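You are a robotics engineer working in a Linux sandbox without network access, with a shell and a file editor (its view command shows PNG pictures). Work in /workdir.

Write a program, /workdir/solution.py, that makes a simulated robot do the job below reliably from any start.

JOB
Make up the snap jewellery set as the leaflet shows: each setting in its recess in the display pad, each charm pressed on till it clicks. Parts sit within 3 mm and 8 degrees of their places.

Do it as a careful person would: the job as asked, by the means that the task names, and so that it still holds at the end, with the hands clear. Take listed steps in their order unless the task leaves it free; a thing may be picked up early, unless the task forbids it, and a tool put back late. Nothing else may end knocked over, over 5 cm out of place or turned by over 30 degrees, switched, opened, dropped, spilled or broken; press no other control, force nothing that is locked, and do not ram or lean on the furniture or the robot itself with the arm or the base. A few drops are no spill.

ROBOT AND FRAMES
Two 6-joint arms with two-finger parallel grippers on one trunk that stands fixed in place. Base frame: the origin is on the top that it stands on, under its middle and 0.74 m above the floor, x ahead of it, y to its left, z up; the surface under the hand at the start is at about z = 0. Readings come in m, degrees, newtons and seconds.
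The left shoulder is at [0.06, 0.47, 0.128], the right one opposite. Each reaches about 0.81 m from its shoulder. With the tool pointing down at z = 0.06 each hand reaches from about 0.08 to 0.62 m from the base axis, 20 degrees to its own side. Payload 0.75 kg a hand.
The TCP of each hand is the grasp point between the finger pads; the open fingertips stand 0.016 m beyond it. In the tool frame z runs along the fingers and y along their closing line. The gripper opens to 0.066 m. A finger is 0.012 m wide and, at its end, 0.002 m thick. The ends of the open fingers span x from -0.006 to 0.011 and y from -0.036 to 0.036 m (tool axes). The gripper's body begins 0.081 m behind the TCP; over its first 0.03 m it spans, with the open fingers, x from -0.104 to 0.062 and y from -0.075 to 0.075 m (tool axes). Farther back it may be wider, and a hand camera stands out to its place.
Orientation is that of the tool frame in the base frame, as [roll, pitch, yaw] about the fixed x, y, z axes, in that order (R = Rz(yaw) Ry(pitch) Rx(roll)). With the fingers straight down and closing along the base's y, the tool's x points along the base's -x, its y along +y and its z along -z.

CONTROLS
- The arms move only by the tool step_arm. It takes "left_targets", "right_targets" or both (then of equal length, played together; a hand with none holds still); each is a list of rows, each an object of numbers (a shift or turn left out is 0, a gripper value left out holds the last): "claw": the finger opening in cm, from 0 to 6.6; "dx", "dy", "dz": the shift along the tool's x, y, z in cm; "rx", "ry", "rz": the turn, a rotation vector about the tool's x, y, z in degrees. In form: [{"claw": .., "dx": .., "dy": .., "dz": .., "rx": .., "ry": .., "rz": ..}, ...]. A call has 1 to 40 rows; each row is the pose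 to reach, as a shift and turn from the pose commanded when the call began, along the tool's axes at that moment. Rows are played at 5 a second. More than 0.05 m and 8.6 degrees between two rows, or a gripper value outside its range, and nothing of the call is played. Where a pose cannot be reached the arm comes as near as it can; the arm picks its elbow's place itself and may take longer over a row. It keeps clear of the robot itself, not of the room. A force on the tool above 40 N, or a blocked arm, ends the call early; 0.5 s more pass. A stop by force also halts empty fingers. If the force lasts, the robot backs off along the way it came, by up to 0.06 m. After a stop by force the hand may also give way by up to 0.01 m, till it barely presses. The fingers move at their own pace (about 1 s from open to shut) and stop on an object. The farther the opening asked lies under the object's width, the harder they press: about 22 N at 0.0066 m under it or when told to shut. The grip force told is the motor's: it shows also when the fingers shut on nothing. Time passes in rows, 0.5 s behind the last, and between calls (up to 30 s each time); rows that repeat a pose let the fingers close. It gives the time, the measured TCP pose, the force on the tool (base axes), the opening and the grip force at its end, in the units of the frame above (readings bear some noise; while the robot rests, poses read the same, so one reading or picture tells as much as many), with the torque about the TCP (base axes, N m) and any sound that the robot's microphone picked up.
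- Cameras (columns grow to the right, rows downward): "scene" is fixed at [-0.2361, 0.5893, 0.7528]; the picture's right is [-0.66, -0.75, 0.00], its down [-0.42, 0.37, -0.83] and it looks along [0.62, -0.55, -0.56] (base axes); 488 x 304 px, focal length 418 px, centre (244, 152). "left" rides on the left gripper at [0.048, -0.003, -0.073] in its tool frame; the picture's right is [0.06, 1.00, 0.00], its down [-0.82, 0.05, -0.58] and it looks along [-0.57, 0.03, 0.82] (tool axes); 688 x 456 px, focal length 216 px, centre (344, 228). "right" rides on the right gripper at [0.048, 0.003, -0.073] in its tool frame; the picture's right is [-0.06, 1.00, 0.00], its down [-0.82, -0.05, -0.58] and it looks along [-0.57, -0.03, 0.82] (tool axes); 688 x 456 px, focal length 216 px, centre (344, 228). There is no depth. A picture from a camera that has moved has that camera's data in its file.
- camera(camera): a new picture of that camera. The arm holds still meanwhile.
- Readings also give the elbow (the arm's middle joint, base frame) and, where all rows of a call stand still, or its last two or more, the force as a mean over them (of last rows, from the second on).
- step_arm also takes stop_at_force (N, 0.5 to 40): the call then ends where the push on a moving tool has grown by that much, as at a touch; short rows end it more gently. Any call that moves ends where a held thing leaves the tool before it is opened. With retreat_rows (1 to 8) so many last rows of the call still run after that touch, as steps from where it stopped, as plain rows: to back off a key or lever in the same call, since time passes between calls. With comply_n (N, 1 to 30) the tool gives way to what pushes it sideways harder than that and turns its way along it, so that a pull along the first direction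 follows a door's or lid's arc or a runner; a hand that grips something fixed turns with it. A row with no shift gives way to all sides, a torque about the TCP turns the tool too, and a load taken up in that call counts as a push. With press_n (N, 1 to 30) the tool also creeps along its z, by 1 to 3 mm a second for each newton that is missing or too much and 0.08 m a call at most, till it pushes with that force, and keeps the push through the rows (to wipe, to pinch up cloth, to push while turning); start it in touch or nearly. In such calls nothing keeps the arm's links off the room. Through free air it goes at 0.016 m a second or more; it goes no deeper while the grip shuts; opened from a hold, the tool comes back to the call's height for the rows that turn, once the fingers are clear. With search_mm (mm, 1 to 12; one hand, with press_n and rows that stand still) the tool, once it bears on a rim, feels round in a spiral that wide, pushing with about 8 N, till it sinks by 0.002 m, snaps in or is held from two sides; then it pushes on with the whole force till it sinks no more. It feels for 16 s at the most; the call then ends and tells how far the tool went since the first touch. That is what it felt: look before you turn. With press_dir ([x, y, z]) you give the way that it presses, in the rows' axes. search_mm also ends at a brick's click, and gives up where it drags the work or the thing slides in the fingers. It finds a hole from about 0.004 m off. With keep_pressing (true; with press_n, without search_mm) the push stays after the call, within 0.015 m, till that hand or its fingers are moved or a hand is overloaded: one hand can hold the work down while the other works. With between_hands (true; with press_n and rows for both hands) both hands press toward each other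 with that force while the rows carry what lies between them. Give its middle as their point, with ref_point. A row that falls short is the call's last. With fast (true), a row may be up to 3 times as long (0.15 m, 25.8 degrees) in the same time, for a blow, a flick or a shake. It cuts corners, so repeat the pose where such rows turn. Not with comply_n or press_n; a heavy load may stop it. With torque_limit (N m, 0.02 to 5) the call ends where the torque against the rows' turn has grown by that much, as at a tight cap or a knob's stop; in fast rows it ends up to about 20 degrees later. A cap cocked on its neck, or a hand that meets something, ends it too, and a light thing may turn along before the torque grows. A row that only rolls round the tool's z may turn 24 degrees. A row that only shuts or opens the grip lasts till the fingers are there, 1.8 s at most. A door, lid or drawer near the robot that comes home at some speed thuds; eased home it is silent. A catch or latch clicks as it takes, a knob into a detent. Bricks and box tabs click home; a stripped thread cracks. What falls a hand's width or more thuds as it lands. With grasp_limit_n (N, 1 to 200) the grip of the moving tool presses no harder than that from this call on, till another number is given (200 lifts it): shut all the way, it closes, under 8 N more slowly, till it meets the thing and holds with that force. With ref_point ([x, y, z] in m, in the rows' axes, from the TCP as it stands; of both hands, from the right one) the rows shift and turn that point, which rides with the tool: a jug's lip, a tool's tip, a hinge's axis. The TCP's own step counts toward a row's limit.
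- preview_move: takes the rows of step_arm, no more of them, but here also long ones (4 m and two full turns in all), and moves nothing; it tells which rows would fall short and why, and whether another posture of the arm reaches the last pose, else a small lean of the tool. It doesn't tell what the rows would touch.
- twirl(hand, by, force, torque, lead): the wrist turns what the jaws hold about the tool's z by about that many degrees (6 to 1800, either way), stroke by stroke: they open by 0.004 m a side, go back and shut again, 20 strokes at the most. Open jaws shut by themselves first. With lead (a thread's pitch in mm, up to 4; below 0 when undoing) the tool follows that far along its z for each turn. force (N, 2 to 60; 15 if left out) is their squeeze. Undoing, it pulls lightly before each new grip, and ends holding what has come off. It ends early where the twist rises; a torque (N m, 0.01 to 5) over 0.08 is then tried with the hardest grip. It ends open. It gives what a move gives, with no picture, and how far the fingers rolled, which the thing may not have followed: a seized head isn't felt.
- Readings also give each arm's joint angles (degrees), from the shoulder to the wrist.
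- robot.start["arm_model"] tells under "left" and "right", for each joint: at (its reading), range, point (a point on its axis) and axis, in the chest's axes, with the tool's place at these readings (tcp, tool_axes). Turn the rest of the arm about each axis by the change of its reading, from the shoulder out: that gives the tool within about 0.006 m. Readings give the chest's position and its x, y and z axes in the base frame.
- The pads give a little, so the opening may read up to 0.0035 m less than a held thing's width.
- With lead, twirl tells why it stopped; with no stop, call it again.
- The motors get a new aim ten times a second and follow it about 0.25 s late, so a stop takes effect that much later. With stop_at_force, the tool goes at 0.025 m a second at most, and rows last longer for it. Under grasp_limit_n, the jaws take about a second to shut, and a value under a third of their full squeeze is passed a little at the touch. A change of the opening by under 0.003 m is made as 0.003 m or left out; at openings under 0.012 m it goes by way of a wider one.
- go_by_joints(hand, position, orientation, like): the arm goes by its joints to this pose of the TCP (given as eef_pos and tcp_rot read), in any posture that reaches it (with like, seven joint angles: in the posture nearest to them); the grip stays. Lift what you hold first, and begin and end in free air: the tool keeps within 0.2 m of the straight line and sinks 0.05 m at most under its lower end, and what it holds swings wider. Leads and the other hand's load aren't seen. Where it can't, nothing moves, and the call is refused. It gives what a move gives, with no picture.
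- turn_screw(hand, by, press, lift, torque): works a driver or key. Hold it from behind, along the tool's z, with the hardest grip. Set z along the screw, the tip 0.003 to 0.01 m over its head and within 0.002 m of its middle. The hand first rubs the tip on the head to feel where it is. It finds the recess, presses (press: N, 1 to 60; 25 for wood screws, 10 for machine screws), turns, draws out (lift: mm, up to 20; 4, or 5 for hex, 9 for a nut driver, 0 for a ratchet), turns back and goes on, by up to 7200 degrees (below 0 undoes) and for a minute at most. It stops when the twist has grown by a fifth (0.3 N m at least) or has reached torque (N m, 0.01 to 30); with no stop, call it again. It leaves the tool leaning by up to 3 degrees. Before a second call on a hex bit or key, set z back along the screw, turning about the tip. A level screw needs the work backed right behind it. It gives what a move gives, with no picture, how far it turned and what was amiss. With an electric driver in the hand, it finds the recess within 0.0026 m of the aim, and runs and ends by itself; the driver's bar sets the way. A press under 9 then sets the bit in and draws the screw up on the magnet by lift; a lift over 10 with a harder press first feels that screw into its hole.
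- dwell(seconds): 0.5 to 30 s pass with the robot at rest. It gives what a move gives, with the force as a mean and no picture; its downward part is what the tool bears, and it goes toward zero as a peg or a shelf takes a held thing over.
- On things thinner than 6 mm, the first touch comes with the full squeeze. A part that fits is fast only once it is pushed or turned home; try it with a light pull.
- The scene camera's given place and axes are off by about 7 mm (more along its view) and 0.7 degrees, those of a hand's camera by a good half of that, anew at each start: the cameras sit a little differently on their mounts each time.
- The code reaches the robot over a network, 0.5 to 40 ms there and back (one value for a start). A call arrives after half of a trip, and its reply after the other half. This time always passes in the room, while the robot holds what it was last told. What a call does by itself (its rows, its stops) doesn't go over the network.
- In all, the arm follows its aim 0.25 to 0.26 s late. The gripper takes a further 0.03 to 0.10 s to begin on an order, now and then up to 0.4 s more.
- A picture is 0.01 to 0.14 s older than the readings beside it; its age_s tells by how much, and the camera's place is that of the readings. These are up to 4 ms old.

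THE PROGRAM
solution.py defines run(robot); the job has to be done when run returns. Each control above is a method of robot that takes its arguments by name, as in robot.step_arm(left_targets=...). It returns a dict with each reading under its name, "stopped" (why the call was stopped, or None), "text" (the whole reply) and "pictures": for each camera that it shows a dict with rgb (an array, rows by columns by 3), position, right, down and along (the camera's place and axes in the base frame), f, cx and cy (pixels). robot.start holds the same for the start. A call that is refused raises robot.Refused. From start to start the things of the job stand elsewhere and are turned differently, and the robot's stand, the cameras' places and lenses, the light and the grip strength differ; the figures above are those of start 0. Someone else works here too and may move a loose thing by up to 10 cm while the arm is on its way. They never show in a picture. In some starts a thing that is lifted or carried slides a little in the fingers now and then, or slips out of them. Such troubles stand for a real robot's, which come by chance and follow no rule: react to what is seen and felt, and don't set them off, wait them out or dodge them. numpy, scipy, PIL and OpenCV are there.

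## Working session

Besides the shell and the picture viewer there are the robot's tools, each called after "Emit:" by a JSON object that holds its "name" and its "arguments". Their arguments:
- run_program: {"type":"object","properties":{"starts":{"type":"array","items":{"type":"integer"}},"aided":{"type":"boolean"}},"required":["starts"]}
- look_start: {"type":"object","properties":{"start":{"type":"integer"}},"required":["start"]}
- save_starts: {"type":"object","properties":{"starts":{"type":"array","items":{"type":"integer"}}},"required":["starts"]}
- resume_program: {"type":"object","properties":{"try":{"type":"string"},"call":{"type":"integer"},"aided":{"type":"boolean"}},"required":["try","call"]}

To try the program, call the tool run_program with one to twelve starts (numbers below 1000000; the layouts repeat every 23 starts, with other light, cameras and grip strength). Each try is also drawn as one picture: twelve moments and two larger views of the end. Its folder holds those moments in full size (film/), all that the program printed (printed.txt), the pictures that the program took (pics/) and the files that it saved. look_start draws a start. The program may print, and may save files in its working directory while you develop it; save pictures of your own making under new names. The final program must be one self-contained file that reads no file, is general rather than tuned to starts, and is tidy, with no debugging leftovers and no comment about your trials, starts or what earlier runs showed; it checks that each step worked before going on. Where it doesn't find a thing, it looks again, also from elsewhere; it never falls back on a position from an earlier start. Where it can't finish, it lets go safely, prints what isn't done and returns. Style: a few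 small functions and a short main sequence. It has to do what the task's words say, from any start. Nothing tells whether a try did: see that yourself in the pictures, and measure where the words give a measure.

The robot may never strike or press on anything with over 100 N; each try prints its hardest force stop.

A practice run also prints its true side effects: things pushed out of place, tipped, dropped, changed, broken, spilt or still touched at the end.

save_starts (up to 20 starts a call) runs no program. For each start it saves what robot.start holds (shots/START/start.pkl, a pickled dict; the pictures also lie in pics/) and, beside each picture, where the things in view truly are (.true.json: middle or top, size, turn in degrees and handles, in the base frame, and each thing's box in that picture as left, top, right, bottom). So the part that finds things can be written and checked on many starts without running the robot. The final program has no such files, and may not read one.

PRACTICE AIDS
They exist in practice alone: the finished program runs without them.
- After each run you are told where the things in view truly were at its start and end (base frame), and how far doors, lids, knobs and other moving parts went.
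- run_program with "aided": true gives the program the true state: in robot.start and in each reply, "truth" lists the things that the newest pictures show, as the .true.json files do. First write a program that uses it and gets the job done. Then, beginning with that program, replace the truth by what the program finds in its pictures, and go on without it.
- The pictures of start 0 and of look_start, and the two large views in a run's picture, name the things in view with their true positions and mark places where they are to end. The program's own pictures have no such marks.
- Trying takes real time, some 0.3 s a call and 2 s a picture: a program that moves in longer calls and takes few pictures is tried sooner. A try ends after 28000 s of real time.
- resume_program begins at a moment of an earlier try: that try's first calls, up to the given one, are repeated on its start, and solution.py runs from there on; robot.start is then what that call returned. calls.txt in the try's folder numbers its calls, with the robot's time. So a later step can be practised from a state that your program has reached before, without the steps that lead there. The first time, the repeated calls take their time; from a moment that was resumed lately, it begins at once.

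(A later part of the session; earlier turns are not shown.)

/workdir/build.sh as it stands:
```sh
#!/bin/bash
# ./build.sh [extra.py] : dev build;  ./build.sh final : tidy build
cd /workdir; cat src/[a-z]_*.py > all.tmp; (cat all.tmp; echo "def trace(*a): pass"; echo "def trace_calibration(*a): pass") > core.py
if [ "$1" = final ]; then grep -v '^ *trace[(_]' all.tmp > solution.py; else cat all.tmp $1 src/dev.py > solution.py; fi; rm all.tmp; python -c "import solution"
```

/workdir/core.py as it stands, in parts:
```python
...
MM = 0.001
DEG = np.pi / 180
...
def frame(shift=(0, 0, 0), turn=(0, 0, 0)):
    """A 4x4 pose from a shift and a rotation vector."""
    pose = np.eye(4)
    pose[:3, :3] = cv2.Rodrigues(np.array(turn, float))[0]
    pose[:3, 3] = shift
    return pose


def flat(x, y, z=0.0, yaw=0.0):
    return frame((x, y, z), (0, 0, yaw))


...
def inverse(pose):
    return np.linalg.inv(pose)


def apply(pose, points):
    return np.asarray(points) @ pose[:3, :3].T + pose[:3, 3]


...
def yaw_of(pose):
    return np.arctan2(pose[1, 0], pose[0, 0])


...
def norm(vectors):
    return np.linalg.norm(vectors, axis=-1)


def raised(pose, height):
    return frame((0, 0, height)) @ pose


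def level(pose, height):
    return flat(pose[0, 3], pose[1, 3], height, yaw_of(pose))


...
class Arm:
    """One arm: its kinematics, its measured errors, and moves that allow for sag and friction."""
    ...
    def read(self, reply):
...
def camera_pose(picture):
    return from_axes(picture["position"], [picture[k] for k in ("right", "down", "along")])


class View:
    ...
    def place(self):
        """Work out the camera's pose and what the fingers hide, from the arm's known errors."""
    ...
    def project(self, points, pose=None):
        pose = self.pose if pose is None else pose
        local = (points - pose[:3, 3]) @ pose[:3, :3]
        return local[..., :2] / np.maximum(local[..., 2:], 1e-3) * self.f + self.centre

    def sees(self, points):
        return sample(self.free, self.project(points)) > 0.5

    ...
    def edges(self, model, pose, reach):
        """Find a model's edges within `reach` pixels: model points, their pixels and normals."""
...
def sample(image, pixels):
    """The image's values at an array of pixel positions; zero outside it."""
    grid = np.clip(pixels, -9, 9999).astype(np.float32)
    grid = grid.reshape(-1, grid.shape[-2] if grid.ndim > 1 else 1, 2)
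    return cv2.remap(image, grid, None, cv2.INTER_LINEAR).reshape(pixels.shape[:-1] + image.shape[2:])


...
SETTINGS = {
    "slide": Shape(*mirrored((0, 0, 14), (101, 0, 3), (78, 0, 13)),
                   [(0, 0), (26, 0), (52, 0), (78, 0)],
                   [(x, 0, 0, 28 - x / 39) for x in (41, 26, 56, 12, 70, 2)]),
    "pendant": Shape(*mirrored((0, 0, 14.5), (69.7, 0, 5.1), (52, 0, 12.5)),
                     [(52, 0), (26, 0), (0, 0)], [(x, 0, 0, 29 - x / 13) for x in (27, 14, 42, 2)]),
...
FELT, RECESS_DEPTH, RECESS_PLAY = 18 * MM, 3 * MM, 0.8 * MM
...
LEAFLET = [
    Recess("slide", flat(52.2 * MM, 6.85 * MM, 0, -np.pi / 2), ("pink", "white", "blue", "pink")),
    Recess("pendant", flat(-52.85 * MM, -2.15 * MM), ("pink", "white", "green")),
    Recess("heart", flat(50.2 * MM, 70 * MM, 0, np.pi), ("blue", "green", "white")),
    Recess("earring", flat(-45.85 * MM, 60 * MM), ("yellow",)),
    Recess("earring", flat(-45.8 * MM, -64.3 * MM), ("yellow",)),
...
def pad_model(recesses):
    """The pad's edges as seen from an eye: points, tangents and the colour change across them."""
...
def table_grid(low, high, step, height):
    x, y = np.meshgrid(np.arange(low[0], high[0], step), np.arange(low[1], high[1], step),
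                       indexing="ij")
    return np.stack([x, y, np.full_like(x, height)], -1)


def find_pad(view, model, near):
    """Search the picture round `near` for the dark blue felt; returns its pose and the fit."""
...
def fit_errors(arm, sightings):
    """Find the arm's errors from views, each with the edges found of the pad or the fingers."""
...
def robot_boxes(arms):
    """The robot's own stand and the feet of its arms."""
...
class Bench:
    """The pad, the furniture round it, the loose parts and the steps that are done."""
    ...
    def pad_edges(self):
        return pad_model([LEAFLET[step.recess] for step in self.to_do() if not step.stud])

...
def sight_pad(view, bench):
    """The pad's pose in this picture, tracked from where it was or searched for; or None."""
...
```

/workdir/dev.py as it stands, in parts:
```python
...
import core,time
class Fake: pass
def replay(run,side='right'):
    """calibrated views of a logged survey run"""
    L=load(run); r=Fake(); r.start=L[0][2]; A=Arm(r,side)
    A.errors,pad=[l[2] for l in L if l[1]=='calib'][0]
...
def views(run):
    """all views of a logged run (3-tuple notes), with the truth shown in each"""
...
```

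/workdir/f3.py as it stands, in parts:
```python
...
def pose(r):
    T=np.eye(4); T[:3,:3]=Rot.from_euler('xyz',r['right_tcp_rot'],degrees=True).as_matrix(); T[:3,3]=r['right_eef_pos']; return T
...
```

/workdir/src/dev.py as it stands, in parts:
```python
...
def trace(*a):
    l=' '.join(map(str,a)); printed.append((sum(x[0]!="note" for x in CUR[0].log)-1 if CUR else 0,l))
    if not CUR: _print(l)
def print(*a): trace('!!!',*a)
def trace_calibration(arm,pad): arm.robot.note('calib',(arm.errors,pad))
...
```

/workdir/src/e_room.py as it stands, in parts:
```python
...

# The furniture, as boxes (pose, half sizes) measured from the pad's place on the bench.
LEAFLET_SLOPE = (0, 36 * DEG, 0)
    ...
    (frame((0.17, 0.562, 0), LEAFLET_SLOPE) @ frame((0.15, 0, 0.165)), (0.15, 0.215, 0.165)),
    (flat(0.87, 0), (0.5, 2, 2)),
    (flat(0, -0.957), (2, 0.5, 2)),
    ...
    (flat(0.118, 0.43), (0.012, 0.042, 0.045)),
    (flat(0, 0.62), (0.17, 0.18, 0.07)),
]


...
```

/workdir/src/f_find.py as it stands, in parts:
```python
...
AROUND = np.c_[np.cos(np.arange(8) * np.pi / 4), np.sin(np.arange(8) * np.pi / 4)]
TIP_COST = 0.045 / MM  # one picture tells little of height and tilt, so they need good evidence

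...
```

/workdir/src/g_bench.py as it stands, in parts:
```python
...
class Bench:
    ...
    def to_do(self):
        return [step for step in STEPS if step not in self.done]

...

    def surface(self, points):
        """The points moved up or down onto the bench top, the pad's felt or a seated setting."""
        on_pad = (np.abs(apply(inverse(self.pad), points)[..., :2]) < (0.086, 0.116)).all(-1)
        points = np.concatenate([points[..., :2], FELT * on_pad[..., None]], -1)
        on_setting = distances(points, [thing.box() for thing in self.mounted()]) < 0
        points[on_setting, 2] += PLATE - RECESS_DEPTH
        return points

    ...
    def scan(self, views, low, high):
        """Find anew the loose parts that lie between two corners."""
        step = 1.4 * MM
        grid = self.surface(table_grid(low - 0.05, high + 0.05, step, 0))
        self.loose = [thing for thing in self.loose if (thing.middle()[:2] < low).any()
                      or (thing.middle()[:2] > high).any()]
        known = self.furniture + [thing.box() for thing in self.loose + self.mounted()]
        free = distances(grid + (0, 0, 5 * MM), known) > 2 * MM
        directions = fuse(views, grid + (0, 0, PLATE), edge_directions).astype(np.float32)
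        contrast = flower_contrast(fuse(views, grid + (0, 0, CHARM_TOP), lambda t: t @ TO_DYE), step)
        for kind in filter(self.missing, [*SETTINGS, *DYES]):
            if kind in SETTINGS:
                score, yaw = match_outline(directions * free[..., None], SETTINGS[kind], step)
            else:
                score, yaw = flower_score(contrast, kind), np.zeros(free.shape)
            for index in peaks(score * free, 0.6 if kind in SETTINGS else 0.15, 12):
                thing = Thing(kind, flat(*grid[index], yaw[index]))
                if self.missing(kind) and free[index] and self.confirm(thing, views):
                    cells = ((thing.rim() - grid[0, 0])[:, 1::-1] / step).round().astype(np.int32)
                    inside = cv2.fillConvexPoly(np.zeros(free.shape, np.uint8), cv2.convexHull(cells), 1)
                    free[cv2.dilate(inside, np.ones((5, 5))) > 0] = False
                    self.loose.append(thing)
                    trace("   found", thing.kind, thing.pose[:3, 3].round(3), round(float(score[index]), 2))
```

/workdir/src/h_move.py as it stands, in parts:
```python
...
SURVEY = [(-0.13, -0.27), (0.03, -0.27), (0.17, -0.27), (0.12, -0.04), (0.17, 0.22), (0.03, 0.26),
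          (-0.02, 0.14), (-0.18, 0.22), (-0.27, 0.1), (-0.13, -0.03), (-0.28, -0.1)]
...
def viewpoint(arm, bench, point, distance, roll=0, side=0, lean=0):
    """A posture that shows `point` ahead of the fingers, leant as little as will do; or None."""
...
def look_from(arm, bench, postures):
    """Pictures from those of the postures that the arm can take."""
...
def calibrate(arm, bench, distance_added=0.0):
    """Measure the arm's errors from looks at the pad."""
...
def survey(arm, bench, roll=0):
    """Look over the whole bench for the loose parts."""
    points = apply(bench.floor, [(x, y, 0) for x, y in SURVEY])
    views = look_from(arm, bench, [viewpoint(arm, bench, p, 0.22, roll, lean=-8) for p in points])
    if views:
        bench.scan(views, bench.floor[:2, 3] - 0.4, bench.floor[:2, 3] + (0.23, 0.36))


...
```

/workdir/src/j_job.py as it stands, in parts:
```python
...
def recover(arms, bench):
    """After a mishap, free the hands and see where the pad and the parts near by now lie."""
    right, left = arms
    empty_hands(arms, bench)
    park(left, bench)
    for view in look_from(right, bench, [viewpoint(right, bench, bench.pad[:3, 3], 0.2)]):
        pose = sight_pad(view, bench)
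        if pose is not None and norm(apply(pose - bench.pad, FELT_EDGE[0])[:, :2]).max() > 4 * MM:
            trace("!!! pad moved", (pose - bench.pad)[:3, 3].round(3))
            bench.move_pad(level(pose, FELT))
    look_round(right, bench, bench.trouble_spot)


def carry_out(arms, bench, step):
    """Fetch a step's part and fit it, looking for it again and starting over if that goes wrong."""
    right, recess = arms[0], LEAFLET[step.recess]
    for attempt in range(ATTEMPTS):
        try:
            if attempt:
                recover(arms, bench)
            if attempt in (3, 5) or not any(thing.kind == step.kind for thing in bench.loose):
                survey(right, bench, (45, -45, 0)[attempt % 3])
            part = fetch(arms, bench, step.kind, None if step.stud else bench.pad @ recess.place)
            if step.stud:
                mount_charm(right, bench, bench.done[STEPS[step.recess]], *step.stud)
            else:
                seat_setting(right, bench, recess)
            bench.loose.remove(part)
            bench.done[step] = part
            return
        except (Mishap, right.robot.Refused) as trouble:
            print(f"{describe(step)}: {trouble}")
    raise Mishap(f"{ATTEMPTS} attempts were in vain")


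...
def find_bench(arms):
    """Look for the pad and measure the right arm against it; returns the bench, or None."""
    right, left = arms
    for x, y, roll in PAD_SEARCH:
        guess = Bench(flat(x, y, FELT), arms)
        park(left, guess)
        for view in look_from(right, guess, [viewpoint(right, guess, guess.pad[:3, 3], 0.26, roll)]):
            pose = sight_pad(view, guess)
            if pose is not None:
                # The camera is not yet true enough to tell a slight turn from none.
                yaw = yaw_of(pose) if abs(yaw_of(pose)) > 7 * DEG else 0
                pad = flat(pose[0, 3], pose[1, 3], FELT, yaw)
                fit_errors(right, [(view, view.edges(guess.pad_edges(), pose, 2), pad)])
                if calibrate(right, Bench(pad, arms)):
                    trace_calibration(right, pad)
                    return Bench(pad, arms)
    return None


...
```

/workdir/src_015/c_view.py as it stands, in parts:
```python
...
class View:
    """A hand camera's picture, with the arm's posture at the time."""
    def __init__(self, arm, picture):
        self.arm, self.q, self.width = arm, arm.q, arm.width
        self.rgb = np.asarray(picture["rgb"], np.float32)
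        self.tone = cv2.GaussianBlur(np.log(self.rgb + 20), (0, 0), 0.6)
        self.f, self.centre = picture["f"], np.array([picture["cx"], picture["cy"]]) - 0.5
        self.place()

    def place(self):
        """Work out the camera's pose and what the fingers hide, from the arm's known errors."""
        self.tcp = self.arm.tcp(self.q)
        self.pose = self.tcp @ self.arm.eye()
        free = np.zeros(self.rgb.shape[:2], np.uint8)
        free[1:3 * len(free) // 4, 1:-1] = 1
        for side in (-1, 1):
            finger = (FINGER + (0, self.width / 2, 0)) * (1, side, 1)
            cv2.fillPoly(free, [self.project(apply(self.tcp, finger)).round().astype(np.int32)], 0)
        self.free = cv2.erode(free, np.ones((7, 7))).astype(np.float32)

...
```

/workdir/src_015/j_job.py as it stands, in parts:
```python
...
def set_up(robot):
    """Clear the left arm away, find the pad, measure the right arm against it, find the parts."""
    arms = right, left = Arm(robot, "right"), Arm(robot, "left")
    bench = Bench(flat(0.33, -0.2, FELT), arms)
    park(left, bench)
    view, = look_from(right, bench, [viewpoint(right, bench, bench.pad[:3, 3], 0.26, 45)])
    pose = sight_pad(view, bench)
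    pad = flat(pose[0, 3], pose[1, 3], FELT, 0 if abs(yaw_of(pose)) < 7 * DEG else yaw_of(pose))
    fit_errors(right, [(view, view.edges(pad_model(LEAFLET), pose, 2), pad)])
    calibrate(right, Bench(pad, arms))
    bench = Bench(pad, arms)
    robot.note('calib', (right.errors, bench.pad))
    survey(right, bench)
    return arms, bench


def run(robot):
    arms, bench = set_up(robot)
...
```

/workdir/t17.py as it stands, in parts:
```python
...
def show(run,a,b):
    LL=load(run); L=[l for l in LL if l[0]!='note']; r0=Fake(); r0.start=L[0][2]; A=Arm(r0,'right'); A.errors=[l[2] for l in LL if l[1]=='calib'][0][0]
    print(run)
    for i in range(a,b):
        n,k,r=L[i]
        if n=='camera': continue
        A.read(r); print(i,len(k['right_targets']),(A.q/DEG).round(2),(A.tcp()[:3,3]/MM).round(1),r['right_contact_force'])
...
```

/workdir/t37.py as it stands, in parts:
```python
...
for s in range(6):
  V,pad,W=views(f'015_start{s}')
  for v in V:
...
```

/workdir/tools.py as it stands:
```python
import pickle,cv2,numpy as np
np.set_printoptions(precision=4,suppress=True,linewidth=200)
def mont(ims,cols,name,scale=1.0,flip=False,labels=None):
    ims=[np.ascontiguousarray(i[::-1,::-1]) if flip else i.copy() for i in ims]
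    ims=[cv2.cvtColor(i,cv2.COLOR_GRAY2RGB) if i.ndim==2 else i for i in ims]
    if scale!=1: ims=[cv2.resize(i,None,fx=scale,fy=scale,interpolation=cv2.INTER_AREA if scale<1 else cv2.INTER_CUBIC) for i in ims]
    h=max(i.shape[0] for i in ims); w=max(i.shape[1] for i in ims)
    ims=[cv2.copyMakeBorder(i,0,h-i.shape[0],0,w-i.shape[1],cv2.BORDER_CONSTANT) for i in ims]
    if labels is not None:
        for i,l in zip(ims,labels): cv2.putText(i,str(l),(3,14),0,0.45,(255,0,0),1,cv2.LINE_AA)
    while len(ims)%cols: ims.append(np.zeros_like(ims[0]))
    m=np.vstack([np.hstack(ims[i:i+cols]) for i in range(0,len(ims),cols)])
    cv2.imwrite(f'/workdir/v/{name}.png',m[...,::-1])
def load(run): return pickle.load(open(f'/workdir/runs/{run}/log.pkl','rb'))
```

```bash
cd /workdir; cat > t42.py <<'E'
from tools import *
import json,glob
for s in range(26):
    T={}
    for f in glob.glob(f'shots/{s}/pics/*.true.json'):
        for t in json.load(open(f))['things']: T[t['name']]=t
    if s==0: print(list(T))
    print(s,[(k[:12],t['centre'][:2],t['yaw']) for k,t in T.items() if 'leaflet' in k or 'pad' in k or 'base plate' in k])
E
python t42.py | cut -c1-200; python - <<'E'
import sys; sys.path.insert(0,'/workdir')
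from tools import *
ims=[cv2.imread(f'/workdir/shots/{s}/pics/000_scene.png')[...,::-1] for s in (0,3,26-0 if 0 else 1)]
mont(ims,3,'a',0.9,labels=[0,3,1])
E
```

```text
['hair slide', 'long pendant', 'heart brooch', 'drop earring', 'pink snap charm', 'white snap charm', 'blue snap charm', 'green snap charm', 'yellow snap charm']
0 []
1 []
2 []
3 []
4 []
5 []
6 [('moulding bas', [0.375, 0.374], -90.0), ('mould box le', [0.639, 0.374], -90.0)]
7 []
8 []
9 []
10 []
11 []
12 []
13 []
14 []
15 []
16 []
17 []
18 []
19 []
20 []
21 [('moulding bas', [0.375, 0.374], -90.0)]
22 []
23 []
24 []
25 []
```

View /workdir/v/a.png

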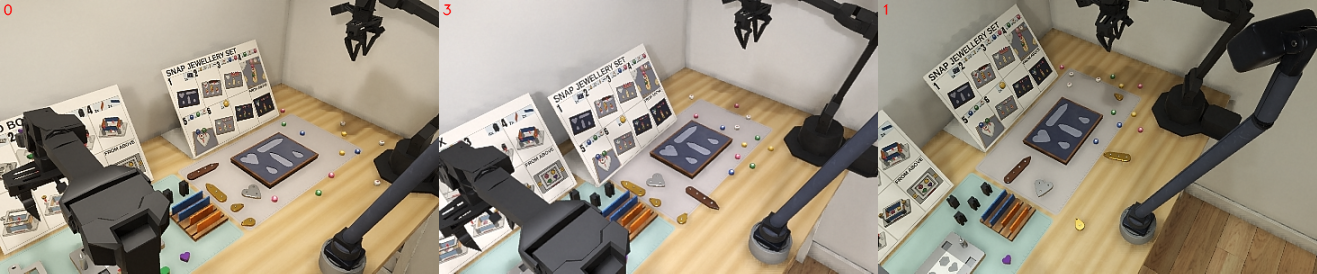

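```bash
cd /workdir; python - <<'E'
import sys; sys.path.insert(0,'/workdir')
from tools import *
ims=[cv2.imread(f'/workdir/shots/{s}/pics/000_scene.png')[...,::-1] for s in range(24)]
mont(ims[:12],4,'a',0.8,labels=range(12)); mont(ims[12:],4,'b',0.8,labels=range(12,24))
E
```

```text
(no output)
```

View /workdir/v/a.png

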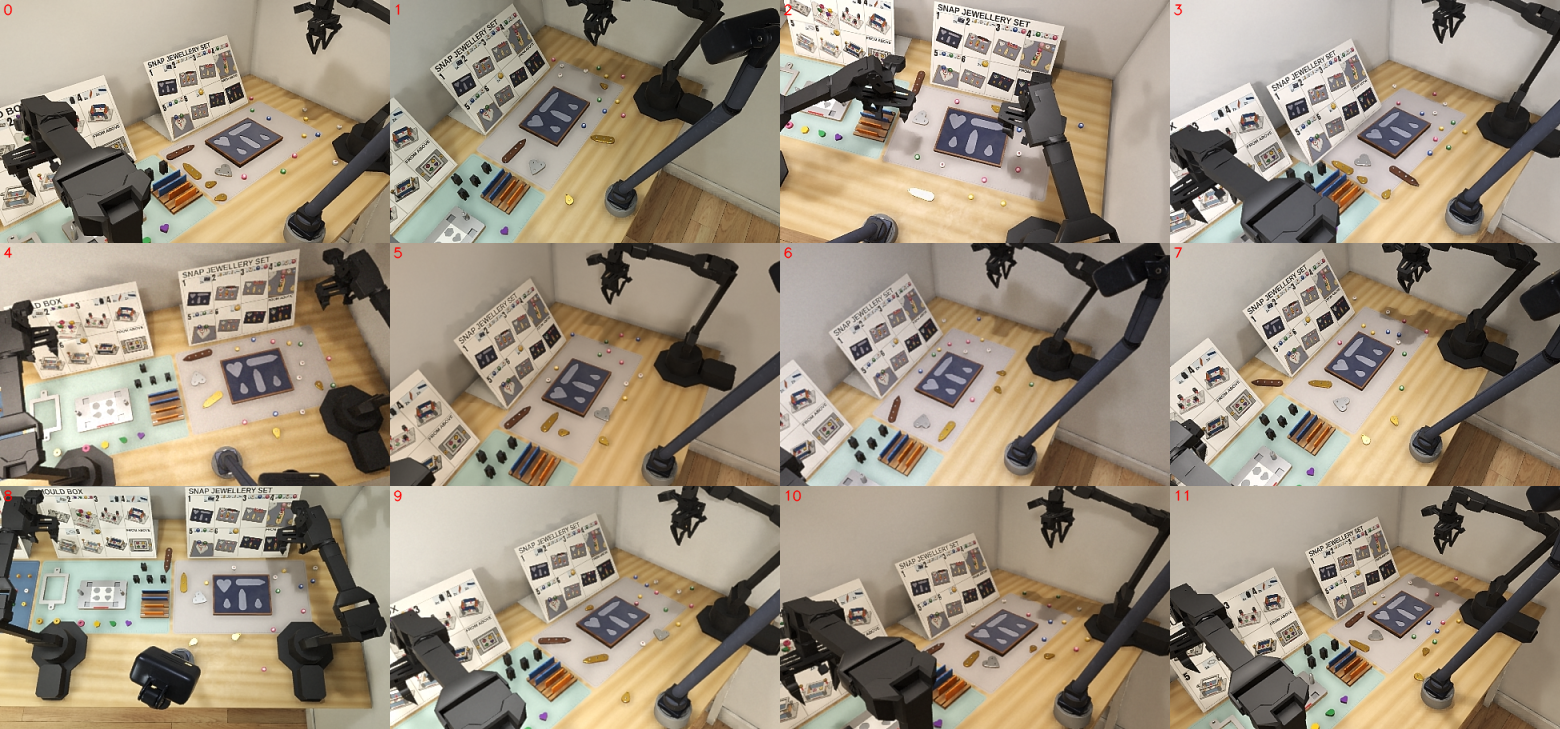

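View /workdir/v/b.png

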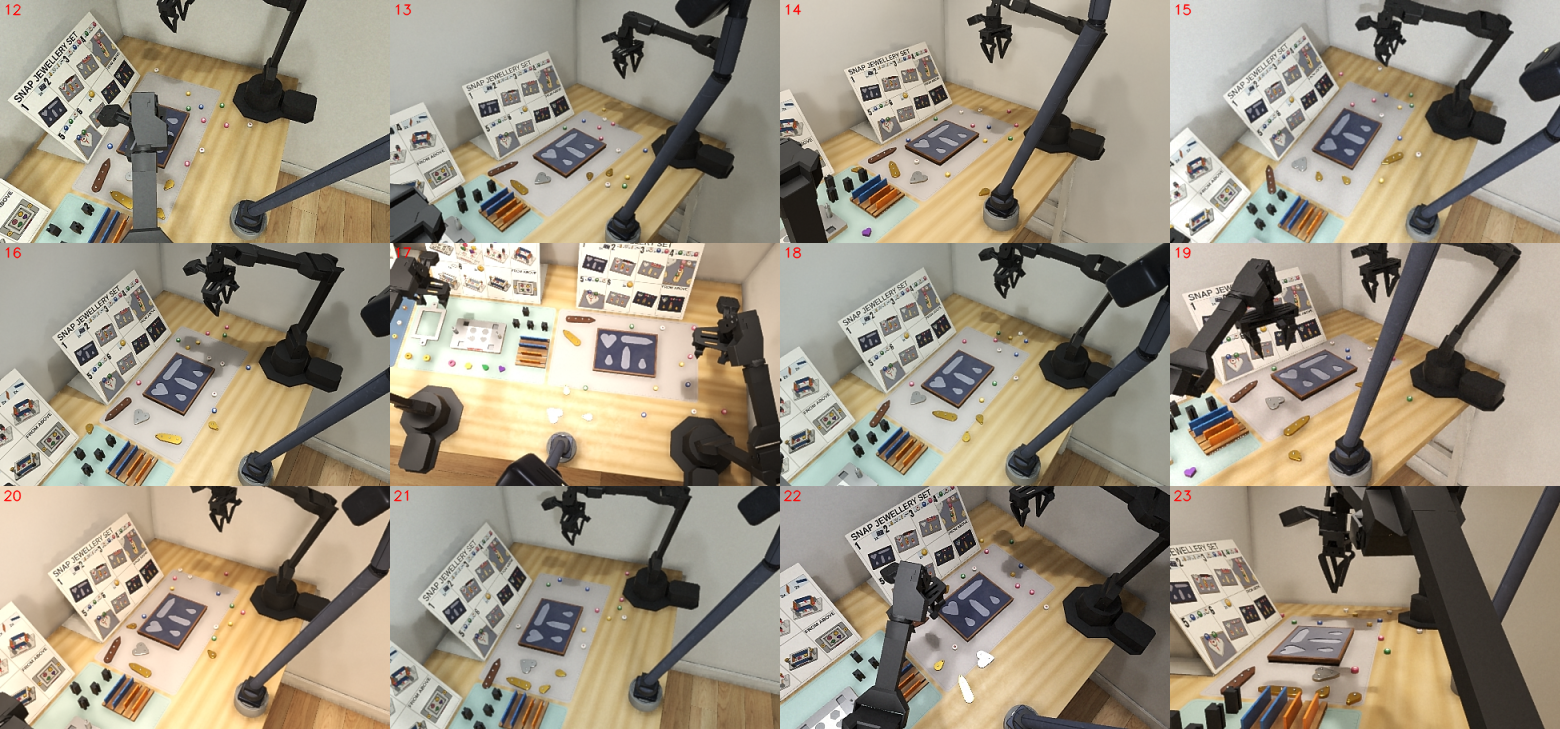

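```bash
cd /workdir; cat > t43.py <<'E'
from dev import *
ims=[];F=[]
for s in (0,3,4,1):
    V,pad,W=views(f'015_start{s}'); A=[v for v in V if v.tag=='survey'][0].arm
    U=[v for v in V if v.call<46]
    for v in U: v.arm=A; v.place()
    for v in U[:2]: ims.append(v.rgb.astype(np.uint8))
    pickle.dump(([(v.rgb.astype(np.uint8),v.pose,v.f,v.centre,v.free>0) for v in U],pad),open(f'leaf{s}.pkl','wb'))
    if s==0:
        face=raised(pad,-FELT)@frame((0.1675,0,0),(0,36*DEG,0))
        u,h=np.meshgrid(np.arange(0.24,-0.24,-0.0006),np.arange(0.35,-0.02,-0.0006))
        g=apply(face,np.stack([0*u,u,h],-1)); sm=0;ws=1e-9
        for v in U:
            d=v.pose[:3,3]-g; w=v.sees(g)*np.maximum(-(d@face[:3,0])/norm(d),0)**8/norm(d)**2
            sm=sm+w[...,None]*sample(v.rgb,v.project(g)); ws=ws+w
        m=(sm/ws[...,None]).astype(np.uint8)
        for y in range(-200,201,50): cv2.putText(m,str(y),(int((240-y)/0.6)-10,12),0,0.4,(255,0,0)); cv2.line(m,(int((240-y)/0.6),14),(int((240-y)/0.6),24),(255,0,0))
        for z in range(0,340,50): cv2.putText(m,str(z),(0,int((350-z)/0.6)),0,0.4,(255,0,0)); cv2.line(m,(25,int((350-z)/0.6)),(40,int((350-z)/0.6)),(255,0,0))
        mont([m],1,'b')
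    del V,U
mont(ims,4,'a',0.5)
E
OMP_NUM_THREADS=1 timeout 550 python t43.py
```

```text
guessed pad [ 0.275 -0.138]
```

View /workdir/v/a.png

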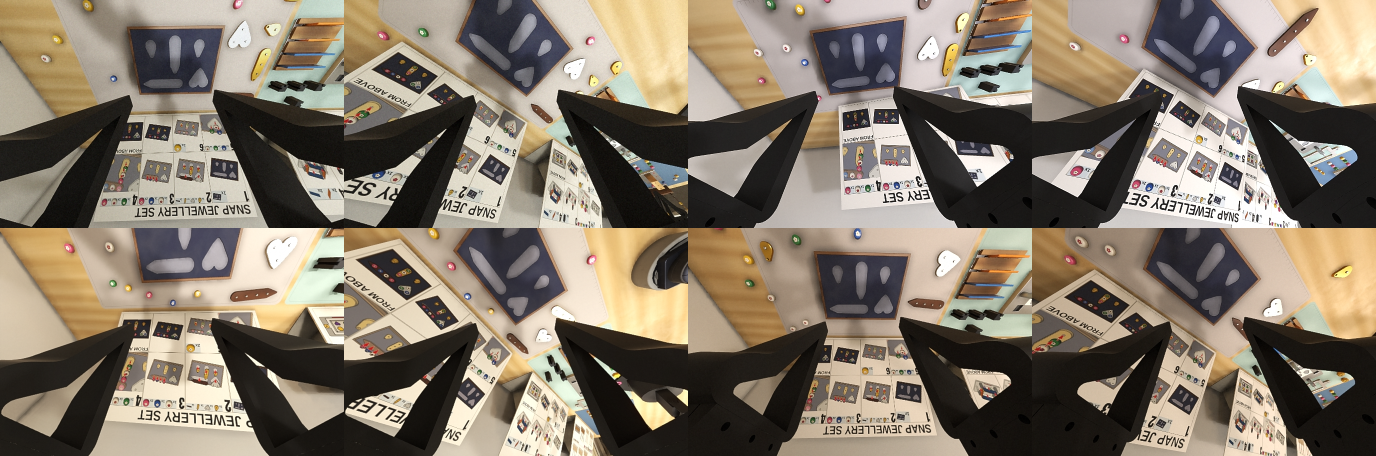

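View /workdir/v/b.png

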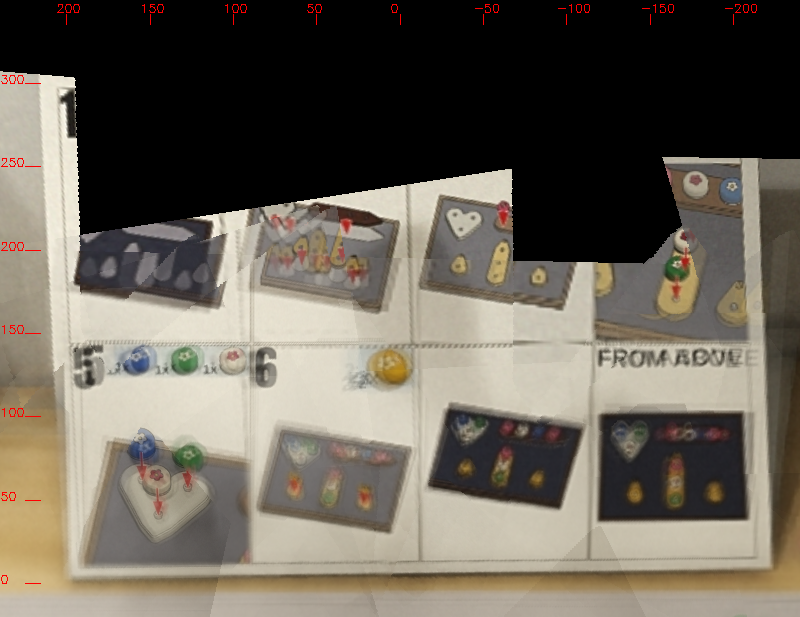

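```bash
cd /workdir; cat > t44.py <<'E'
from dev import *
import glob
PANELS=[(-154,69,44,31,-2),(-52,76,40,26,-2),(51,64,41,27,-1),(149,48,45,35,-1),(158,197,42,26,-2),(55,197,42,26,-1),(-49,198,42,27,-1),(-153,200,46,55,-1)]
def template():
    y,h=[a.ravel() for a in np.meshgrid(np.arange(-204,205,12),np.arange(6,250,12))]
    t=np.zeros(len(y))
    for cy,ch,w,hh,v in PANELS: t[(abs(y-cy)<w)&(abs(h-ch)<hh)]=v
    return apply(frame(turn=(0,36*DEG,0)),np.c_[0*y,y,h]*MM),t
def locate(views,near,reach,step):
    pts,t=template(); out=[]
    for yaw in np.arange(-5,5.1)*step/0.25:
        g=table_grid(-np.array(reach),np.array(reach)+1e-6,step,0).reshape(-1,3)
        P=apply(near,g[:,None]+apply(flat(0,0,0,yaw),pts)); sc=0
        for v in views:
            px=v.project(P); w=sample(v.free,px); l=sample(v.tone[...,1].copy(),px); n=w.sum(1,keepdims=True)+1e-6
            a=l-(w*l).sum(1,keepdims=True)/n; b=t-(w*t).sum(1,keepdims=True)/n
            sc=sc+(w*a*b).sum(1)/np.sqrt((w*a*a).sum(1)*(w*b*b).sum(1)+1)*np.sqrt(n[:,0]/len(t))
        out.append((sc.max()/len(views),near@flat(*g[sc.argmax()],yaw)))
    return max(out,key=lambda o:o[0])
class SV(View):
    def __init__(s,p):
        s.rgb=np.asarray(p['rgb'],np.float32); s.tone=cv2.GaussianBlur(np.log(s.rgb+20),(0,0),0.6); s.f=p['f']; s.centre=np.array([p['cx'],p['cy']])-.5; s.pose=camera_pose(p); s.free=np.ones(s.rgb.shape[:2],np.float32)
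if __name__=='__main__':
  ims=[]
  for s in range(23):
    v=SV(pickle.load(open(f'shots/{s}/start.pkl','rb'))['pictures']['scene'])
    pad,n,sh=find_pad(v,pad_model(LEAFLET),flat(0.35,-0.18,FELT))
    v.pose=level(pad,FELT)@inverse(pad)@v.pose; pad=level(pad,FELT); fl=raised(pad,-FELT)
    sc,P=locate([v],fl@flat(0.1675,0),(0.1,0.2),0.012); sc,P=locate([v],P,(0.012,0.012),0.003); R=inverse(fl)@P
    print(s,pad[:2,3].round(3),round(yaw_of(pad)/DEG),round(sh,2),'leaf',R[:2,3].round(3),round(yaw_of(R)/DEG,1),round(sc,2))
    ims.append(sample(v.rgb,v.project(apply(fl,table_grid((-0.3,-0.4),(0.25,0.55),0.003,0)))).astype(np.uint8))
  mont(ims,5,'a',1,labels=range(23))
E
OMP_NUM_THREADS=1 timeout 550 python t44.py
```

```text
0 [ 0.36  -0.173] 0 0.83 leaf [ 0.167 -0.023] 2.1 0.71
1 [ 0.392 -0.193] 1 0.94 leaf [ 0.166 -0.008] 0.7 0.73
2 [ 0.376 -0.186] -1 0.82 leaf [0.163 0.004] -0.7 0.55
3 [ 0.355 -0.195] 0 0.86 leaf [0.121 0.103] 4.8 0.75
4 [ 0.275 -0.206] 0 0.89 leaf [ 0.172 -0.002] 0.0 0.77
5 [ 0.387 -0.215] 0 0.92 leaf [ 0.17  -0.011] 0.7 0.76
6 [ 0.38  -0.205] 0 0.9 leaf [ 0.169 -0.008] 0.0 0.77
7 [ 0.368 -0.187] 1 0.78 leaf [ 0.161 -0.008] 1.4 0.72
8 [ 0.272 -0.266] 0 0.92 leaf [0.169 0.007] 0.7 0.65
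9 [ 0.368 -0.198] -1 0.85 leaf [ 0.17  -0.041] 0.7 0.77
10 [ 0.37  -0.179] 1 0.75 leaf [ 0.163 -0.011] 1.4 0.75
11 [ 0.318 -0.231] 1 0.84 leaf [ 0.163 -0.011] 1.4 0.71
12 [ 0.385 -0.177] 0 0.4 leaf [ 0.161 -0.035] 3.4 0.58
13 [ 0.361 -0.184] 1 0.82 leaf [ 0.167 -0.011] 0.7 0.78
14 [ 0.372 -0.16 ] 1 0.8 leaf [ 0.172 -0.074] 1.4 0.75
15 [ 0.377 -0.208] 0 0.91 leaf [ 0.169 -0.008] 0.0 0.76
16 [ 0.374 -0.191] 0 0.85 leaf [ 0.166 -0.008] 0.7 0.73
17 [ 0.387 -0.177] 0 0.87 leaf [ 0.169 -0.002] 0.7 0.79
18 [ 0.384 -0.198] 0 0.93 leaf [ 0.169 -0.008] -0.0 0.77
19 [ 0.375 -0.193] 0 0.85 leaf [0.133 0.029] 8.3 0.26
20 [ 0.378 -0.204] 0 0.86 leaf [ 0.17  -0.011] 0.7 0.77
21 [ 0.382 -0.203] 1 0.91 leaf [ 0.166 -0.008] 0.7 0.75
22 [ 0.382 -0.189] 0 0.94 leaf [ 0.17  -0.011] -0.0 0.54
```

View /workdir/v/a.png

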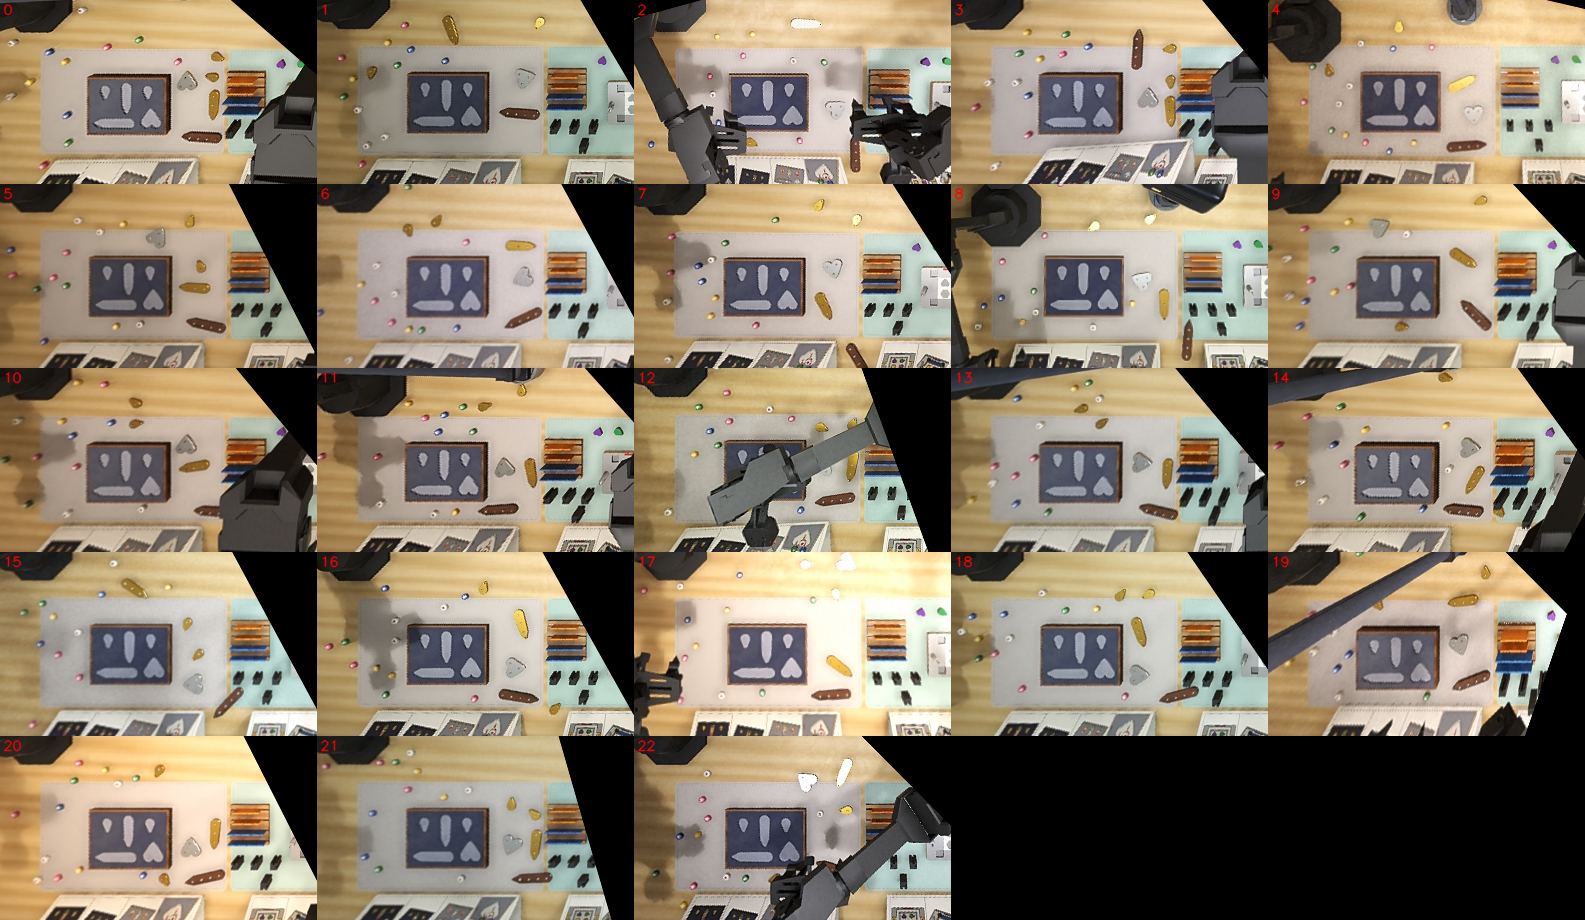

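```bash
cd /workdir; python - <<'E'
def sub(p,a,b,n=1):
    s=open(p).read(); assert a in s,(p,a); open(p,'w').write(s.replace(a,b) if n==0 else s.replace(a,b,n))
p='src/e_room.py'
s=open(p).read(); i=s.index('# The furniture'); j=s.index('    (flat(0.87, 0)')
s=s[:i]+'''SLOPE = frame(turn=(0, 36 * DEG, 0))  # of a leaflet's face
BOARD = SLOPE @ frame((0.15, 0, 0.165)), (0.15, 0.215, 0.165)  # a leaflet and what is behind it
# Where the hand must not go, as boxes (pose, half sizes) measured from the pad: the strip in
# which the leaflet may stand, the walls, and the kit and leaflet of the next workplace.
FURNITURE = [
    (flat(0.12, 0) @ BOARD[0], (0.15, 0.35, 0.165)),
'''+s[j:]
s=s.replace('''    (flat(0, 0.62), (0.17, 0.18, 0.07)),
''','''    (flat(0, 0.62), (0.17, 0.18, 0.07)),
    (flat(0.17, 0.562) @ BOARD[0], BOARD[1]),
''')
open(p,'w').write(s)
p='src/f_find.py'
s=open(p).read()
s+='''def locate_leaflet(views, near):
    """The middle of the leaflet's foot, from the pattern of its panels; or None."""
    y, height = (a.ravel() for a in np.meshgrid(np.arange(-204, 205, 12), np.arange(6, 250, 12)))
    face = apply(SLOPE, np.c_[0 * y, y, height] * MM)
    shade = sum(-dark * (np.abs(y - panel_y) < 42) * (np.abs(height - middle) < half)
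                for panel_y, middle, half, dark in PANELS)

    def likeness(view, points):
        pixels = view.project(points)
        seen = sample(view.free, pixels)
        count = seen.sum(1, keepdims=True) + 1e-6
        a, b = (seen * (v - (seen * v).sum(1, keepdims=True) / count)
                for v in (sample(view.tone, pixels)[..., 1], shade))
        return (a * b).sum(1) / (norm(a) * norm(b) + 1) * np.sqrt(count[:, 0] / len(shade))
    for reach, step in (((0.1, 0.2), 0.012), ((0.012, 0.012), 0.003)):
        spots, fits = table_grid(-np.array(reach), np.add(reach, 1e-6), step, 0).reshape(-1, 1, 3), []
        for yaw in np.arange(-5, 6) * step / 0.25:
            points = apply(near, spots + apply(flat(0, 0, 0, yaw), face))
            scores = np.mean([likeness(view, points) for view in views], 0)
            fits.append((scores.max(), near @ flat(*spots[scores.argmax(), 0], yaw)))
        score, near = max(fits, key=lambda fit: fit[0])
    trace("   leaflet", round(score, 2), near[:2, 3].round(3), round(yaw_of(near) / DEG, 1))
    return near if score > 0.3 else None


'''
s=s.replace('''TIP_COST =''','''# The panels printed on the leaflet: place across and up its face, half height (mm), darkness.
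PANELS = [(-154, 69, 31, 2), (-52, 76, 26, 2), (51, 64, 27, 1), (149, 48, 35, 1),
          (-153, 200, 55, 1), (-49, 198, 27, 1), (55, 197, 26, 1), (158, 197, 26, 2)]
TIP_COST =''')
open(p,'w').write(s)
E
./build.sh; cat > t45.py <<'E'
from dev import *
core.trace=print
for s in (0,3,4,1,2,5):
    V,pad,W=views(f'015_start{s}'); U=V[:2]; A=Arm.__new__(Arm); A.__dict__.update(U[0].arm.__dict__); A.errors=A.errors*0
    S=[]; b=Bench(flat(0.33,-0.2,FELT),[A])
    for v in U:
        v.arm=A; v.place(); p=sight_pad(v,b); S.append((v,v.edges(b.pad_edges(),p,2),pad))
    fit_errors(A,S); fl=raised(pad,-FELT); t0=time.time()
    core.trace=lambda *a:print(a[1],end=' ')
    for vs in (U[:1],U[1:],U):
        R=inverse(fl)@locate_leaflet(vs,fl@flat(0.16,0)); print(R[:2,3].round(3),round(yaw_of(R)/DEG,1),end=' | ')
    print(s,round(time.time()-t0,1)); del V
E
OMP_NUM_THREADS=1 timeout 550 python t45.py
```

```text
0.66 [ 0.171 -0.011] 2.1 | 0.63 [ 0.171 -0.011] 0.7 | 0.64 [ 0.171 -0.011] 1.4 | 0 4.3
0.57 [0.12  0.109] 4.8 | 0.64 [0.123 0.115] 3.4 | 0.59 [0.123 0.115] 3.4 | 3 4.1
guessed pad [ 0.275 -0.138]
0.65 [0.171 0.004] -0.7 | 0.64 [0.171 0.004] -0.7 | 0.64 [0.171 0.004] -0.7 | 4 4.0
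0.68 [0.168 0.001] 0.7 | 0.61 [0.168 0.001] 0.7 | 0.64 [0.168 0.001] 0.7 | 1 4.1
0.64 [0.171 0.004] -0.7 | 0.61 [0.168 0.004] 0.0 | 0.62 [0.168 0.004] 0.0 | 2 3.9
0.69 [0.168 0.001] 1.4 | 0.59 [ 0.168 -0.002] 0.7 | 0.64 [0.168 0.001] 0.7 | 5 4.0
```

```bash
cd /workdir; python - <<'E'
def sub(p,a,b,n=1):
    s=open(p).read(); assert a in s,(p,a); open(p,'w').write(s.replace(a,b) if n==0 else s.replace(a,b,n))
p='src/f_find.py'
sub(p,'def locate_leaflet(views, near):','def locate_leaflet(view, near):')
sub(p,'def likeness(view, points):','def likeness(points):')
sub(p,'''            points = apply(near, spots + apply(flat(0, 0, 0, yaw), face))
            scores = np.mean([likeness(view, points) for view in views], 0)
''','''            scores = likeness(apply(near, spots + apply(flat(0, 0, 0, yaw), face)))
''')
sub(p,'score > 0.3 else','score > 0.42 else')
p='src/g_bench.py'
sub(p,'''    def surface(self, points):''','''    def sight_leaflet(self, view):
        foot = locate_leaflet(view, self.floor @ flat(0.16, 0))
        if foot is not None:
            self.furniture[0] = foot @ BOARD[0], BOARD[1]

    def surface(self, points):''')
sub(p,'0.6 if kind in SETTINGS else 0.15','0.6 if kind in SETTINGS else 0.12')
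p='src/c_view.py'
sub(p,'''        self.rgb = np.asarray(picture["rgb"], np.float32)
        self.tone = cv2.GaussianBlur(np.log(self.rgb + 20), (0, 0), 0.6)
''','''        self.tone = cv2.GaussianBlur(np.log(np.float32(picture["rgb"]) + 20), (0, 0), 0.6)
''')
sub(p,'self.rgb.shape[:2]','self.tone.shape[:2]')
p='src/h_move.py'
sub(p,'''    """Look over the whole bench for the loose parts."""
    points = apply(bench.floor, [(x, y, 0) for x, y in SURVEY])
    views = look_from(arm, bench, [viewpoint(arm, bench, p, 0.22, roll, lean=-8) for p in points])
    if views:
        bench.scan(views, bench.floor[:2, 3] - 0.4, bench.floor[:2, 3] + (0.23, 0.36))
''','''    """Look over the whole bench for the loose parts; again, turned, if some do not show."""
    points, views = apply(bench.floor, [(x, y, 0) for x, y in SURVEY]), []
    for turn in (roll, roll + 50):
        views += look_from(arm, bench, [viewpoint(arm, bench, p, 0.22, turn, lean=-8) for p in points])
        if views:
            bench.scan(views, bench.floor[:2, 3] - 0.4, bench.floor[:2, 3] + (0.3, 0.4))
        if len(bench.loose) == len(bench.to_do()):
            return
''')
p='src/j_job.py'
sub(p,'''                if calibrate(right, Bench(pad, arms)):
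                    trace_calibration(right, pad)
                    return Bench(pad, arms)
''','''                bench = Bench(pad, arms)
                bench.sight_leaflet(view)
                if calibrate(right, bench):
                    trace_calibration(right, pad)
                    bench.furniture[len(FURNITURE):] = robot_boxes(arms)
                    return bench
''')
sub(p,'''        pose = sight_pad(view, bench)
        if pose is not None and norm''','''        bench.sight_leaflet(view)
        pose = sight_pad(view, bench)
        if pose is not None and norm''')
sub(p,'(45, -45, 0)[attempt % 3]','-12 * attempt - 20')
p='dev.py'
sub(p,'class Fake: pass','''class Fake: pass
_vi=View.__init__
def _vi2(s,arm,p): s.rgb=np.float32(p['rgb']); _vi(s,arm,p)
View.__init__=_vi2''')
E
./build.sh
```

```text
(no output)
```

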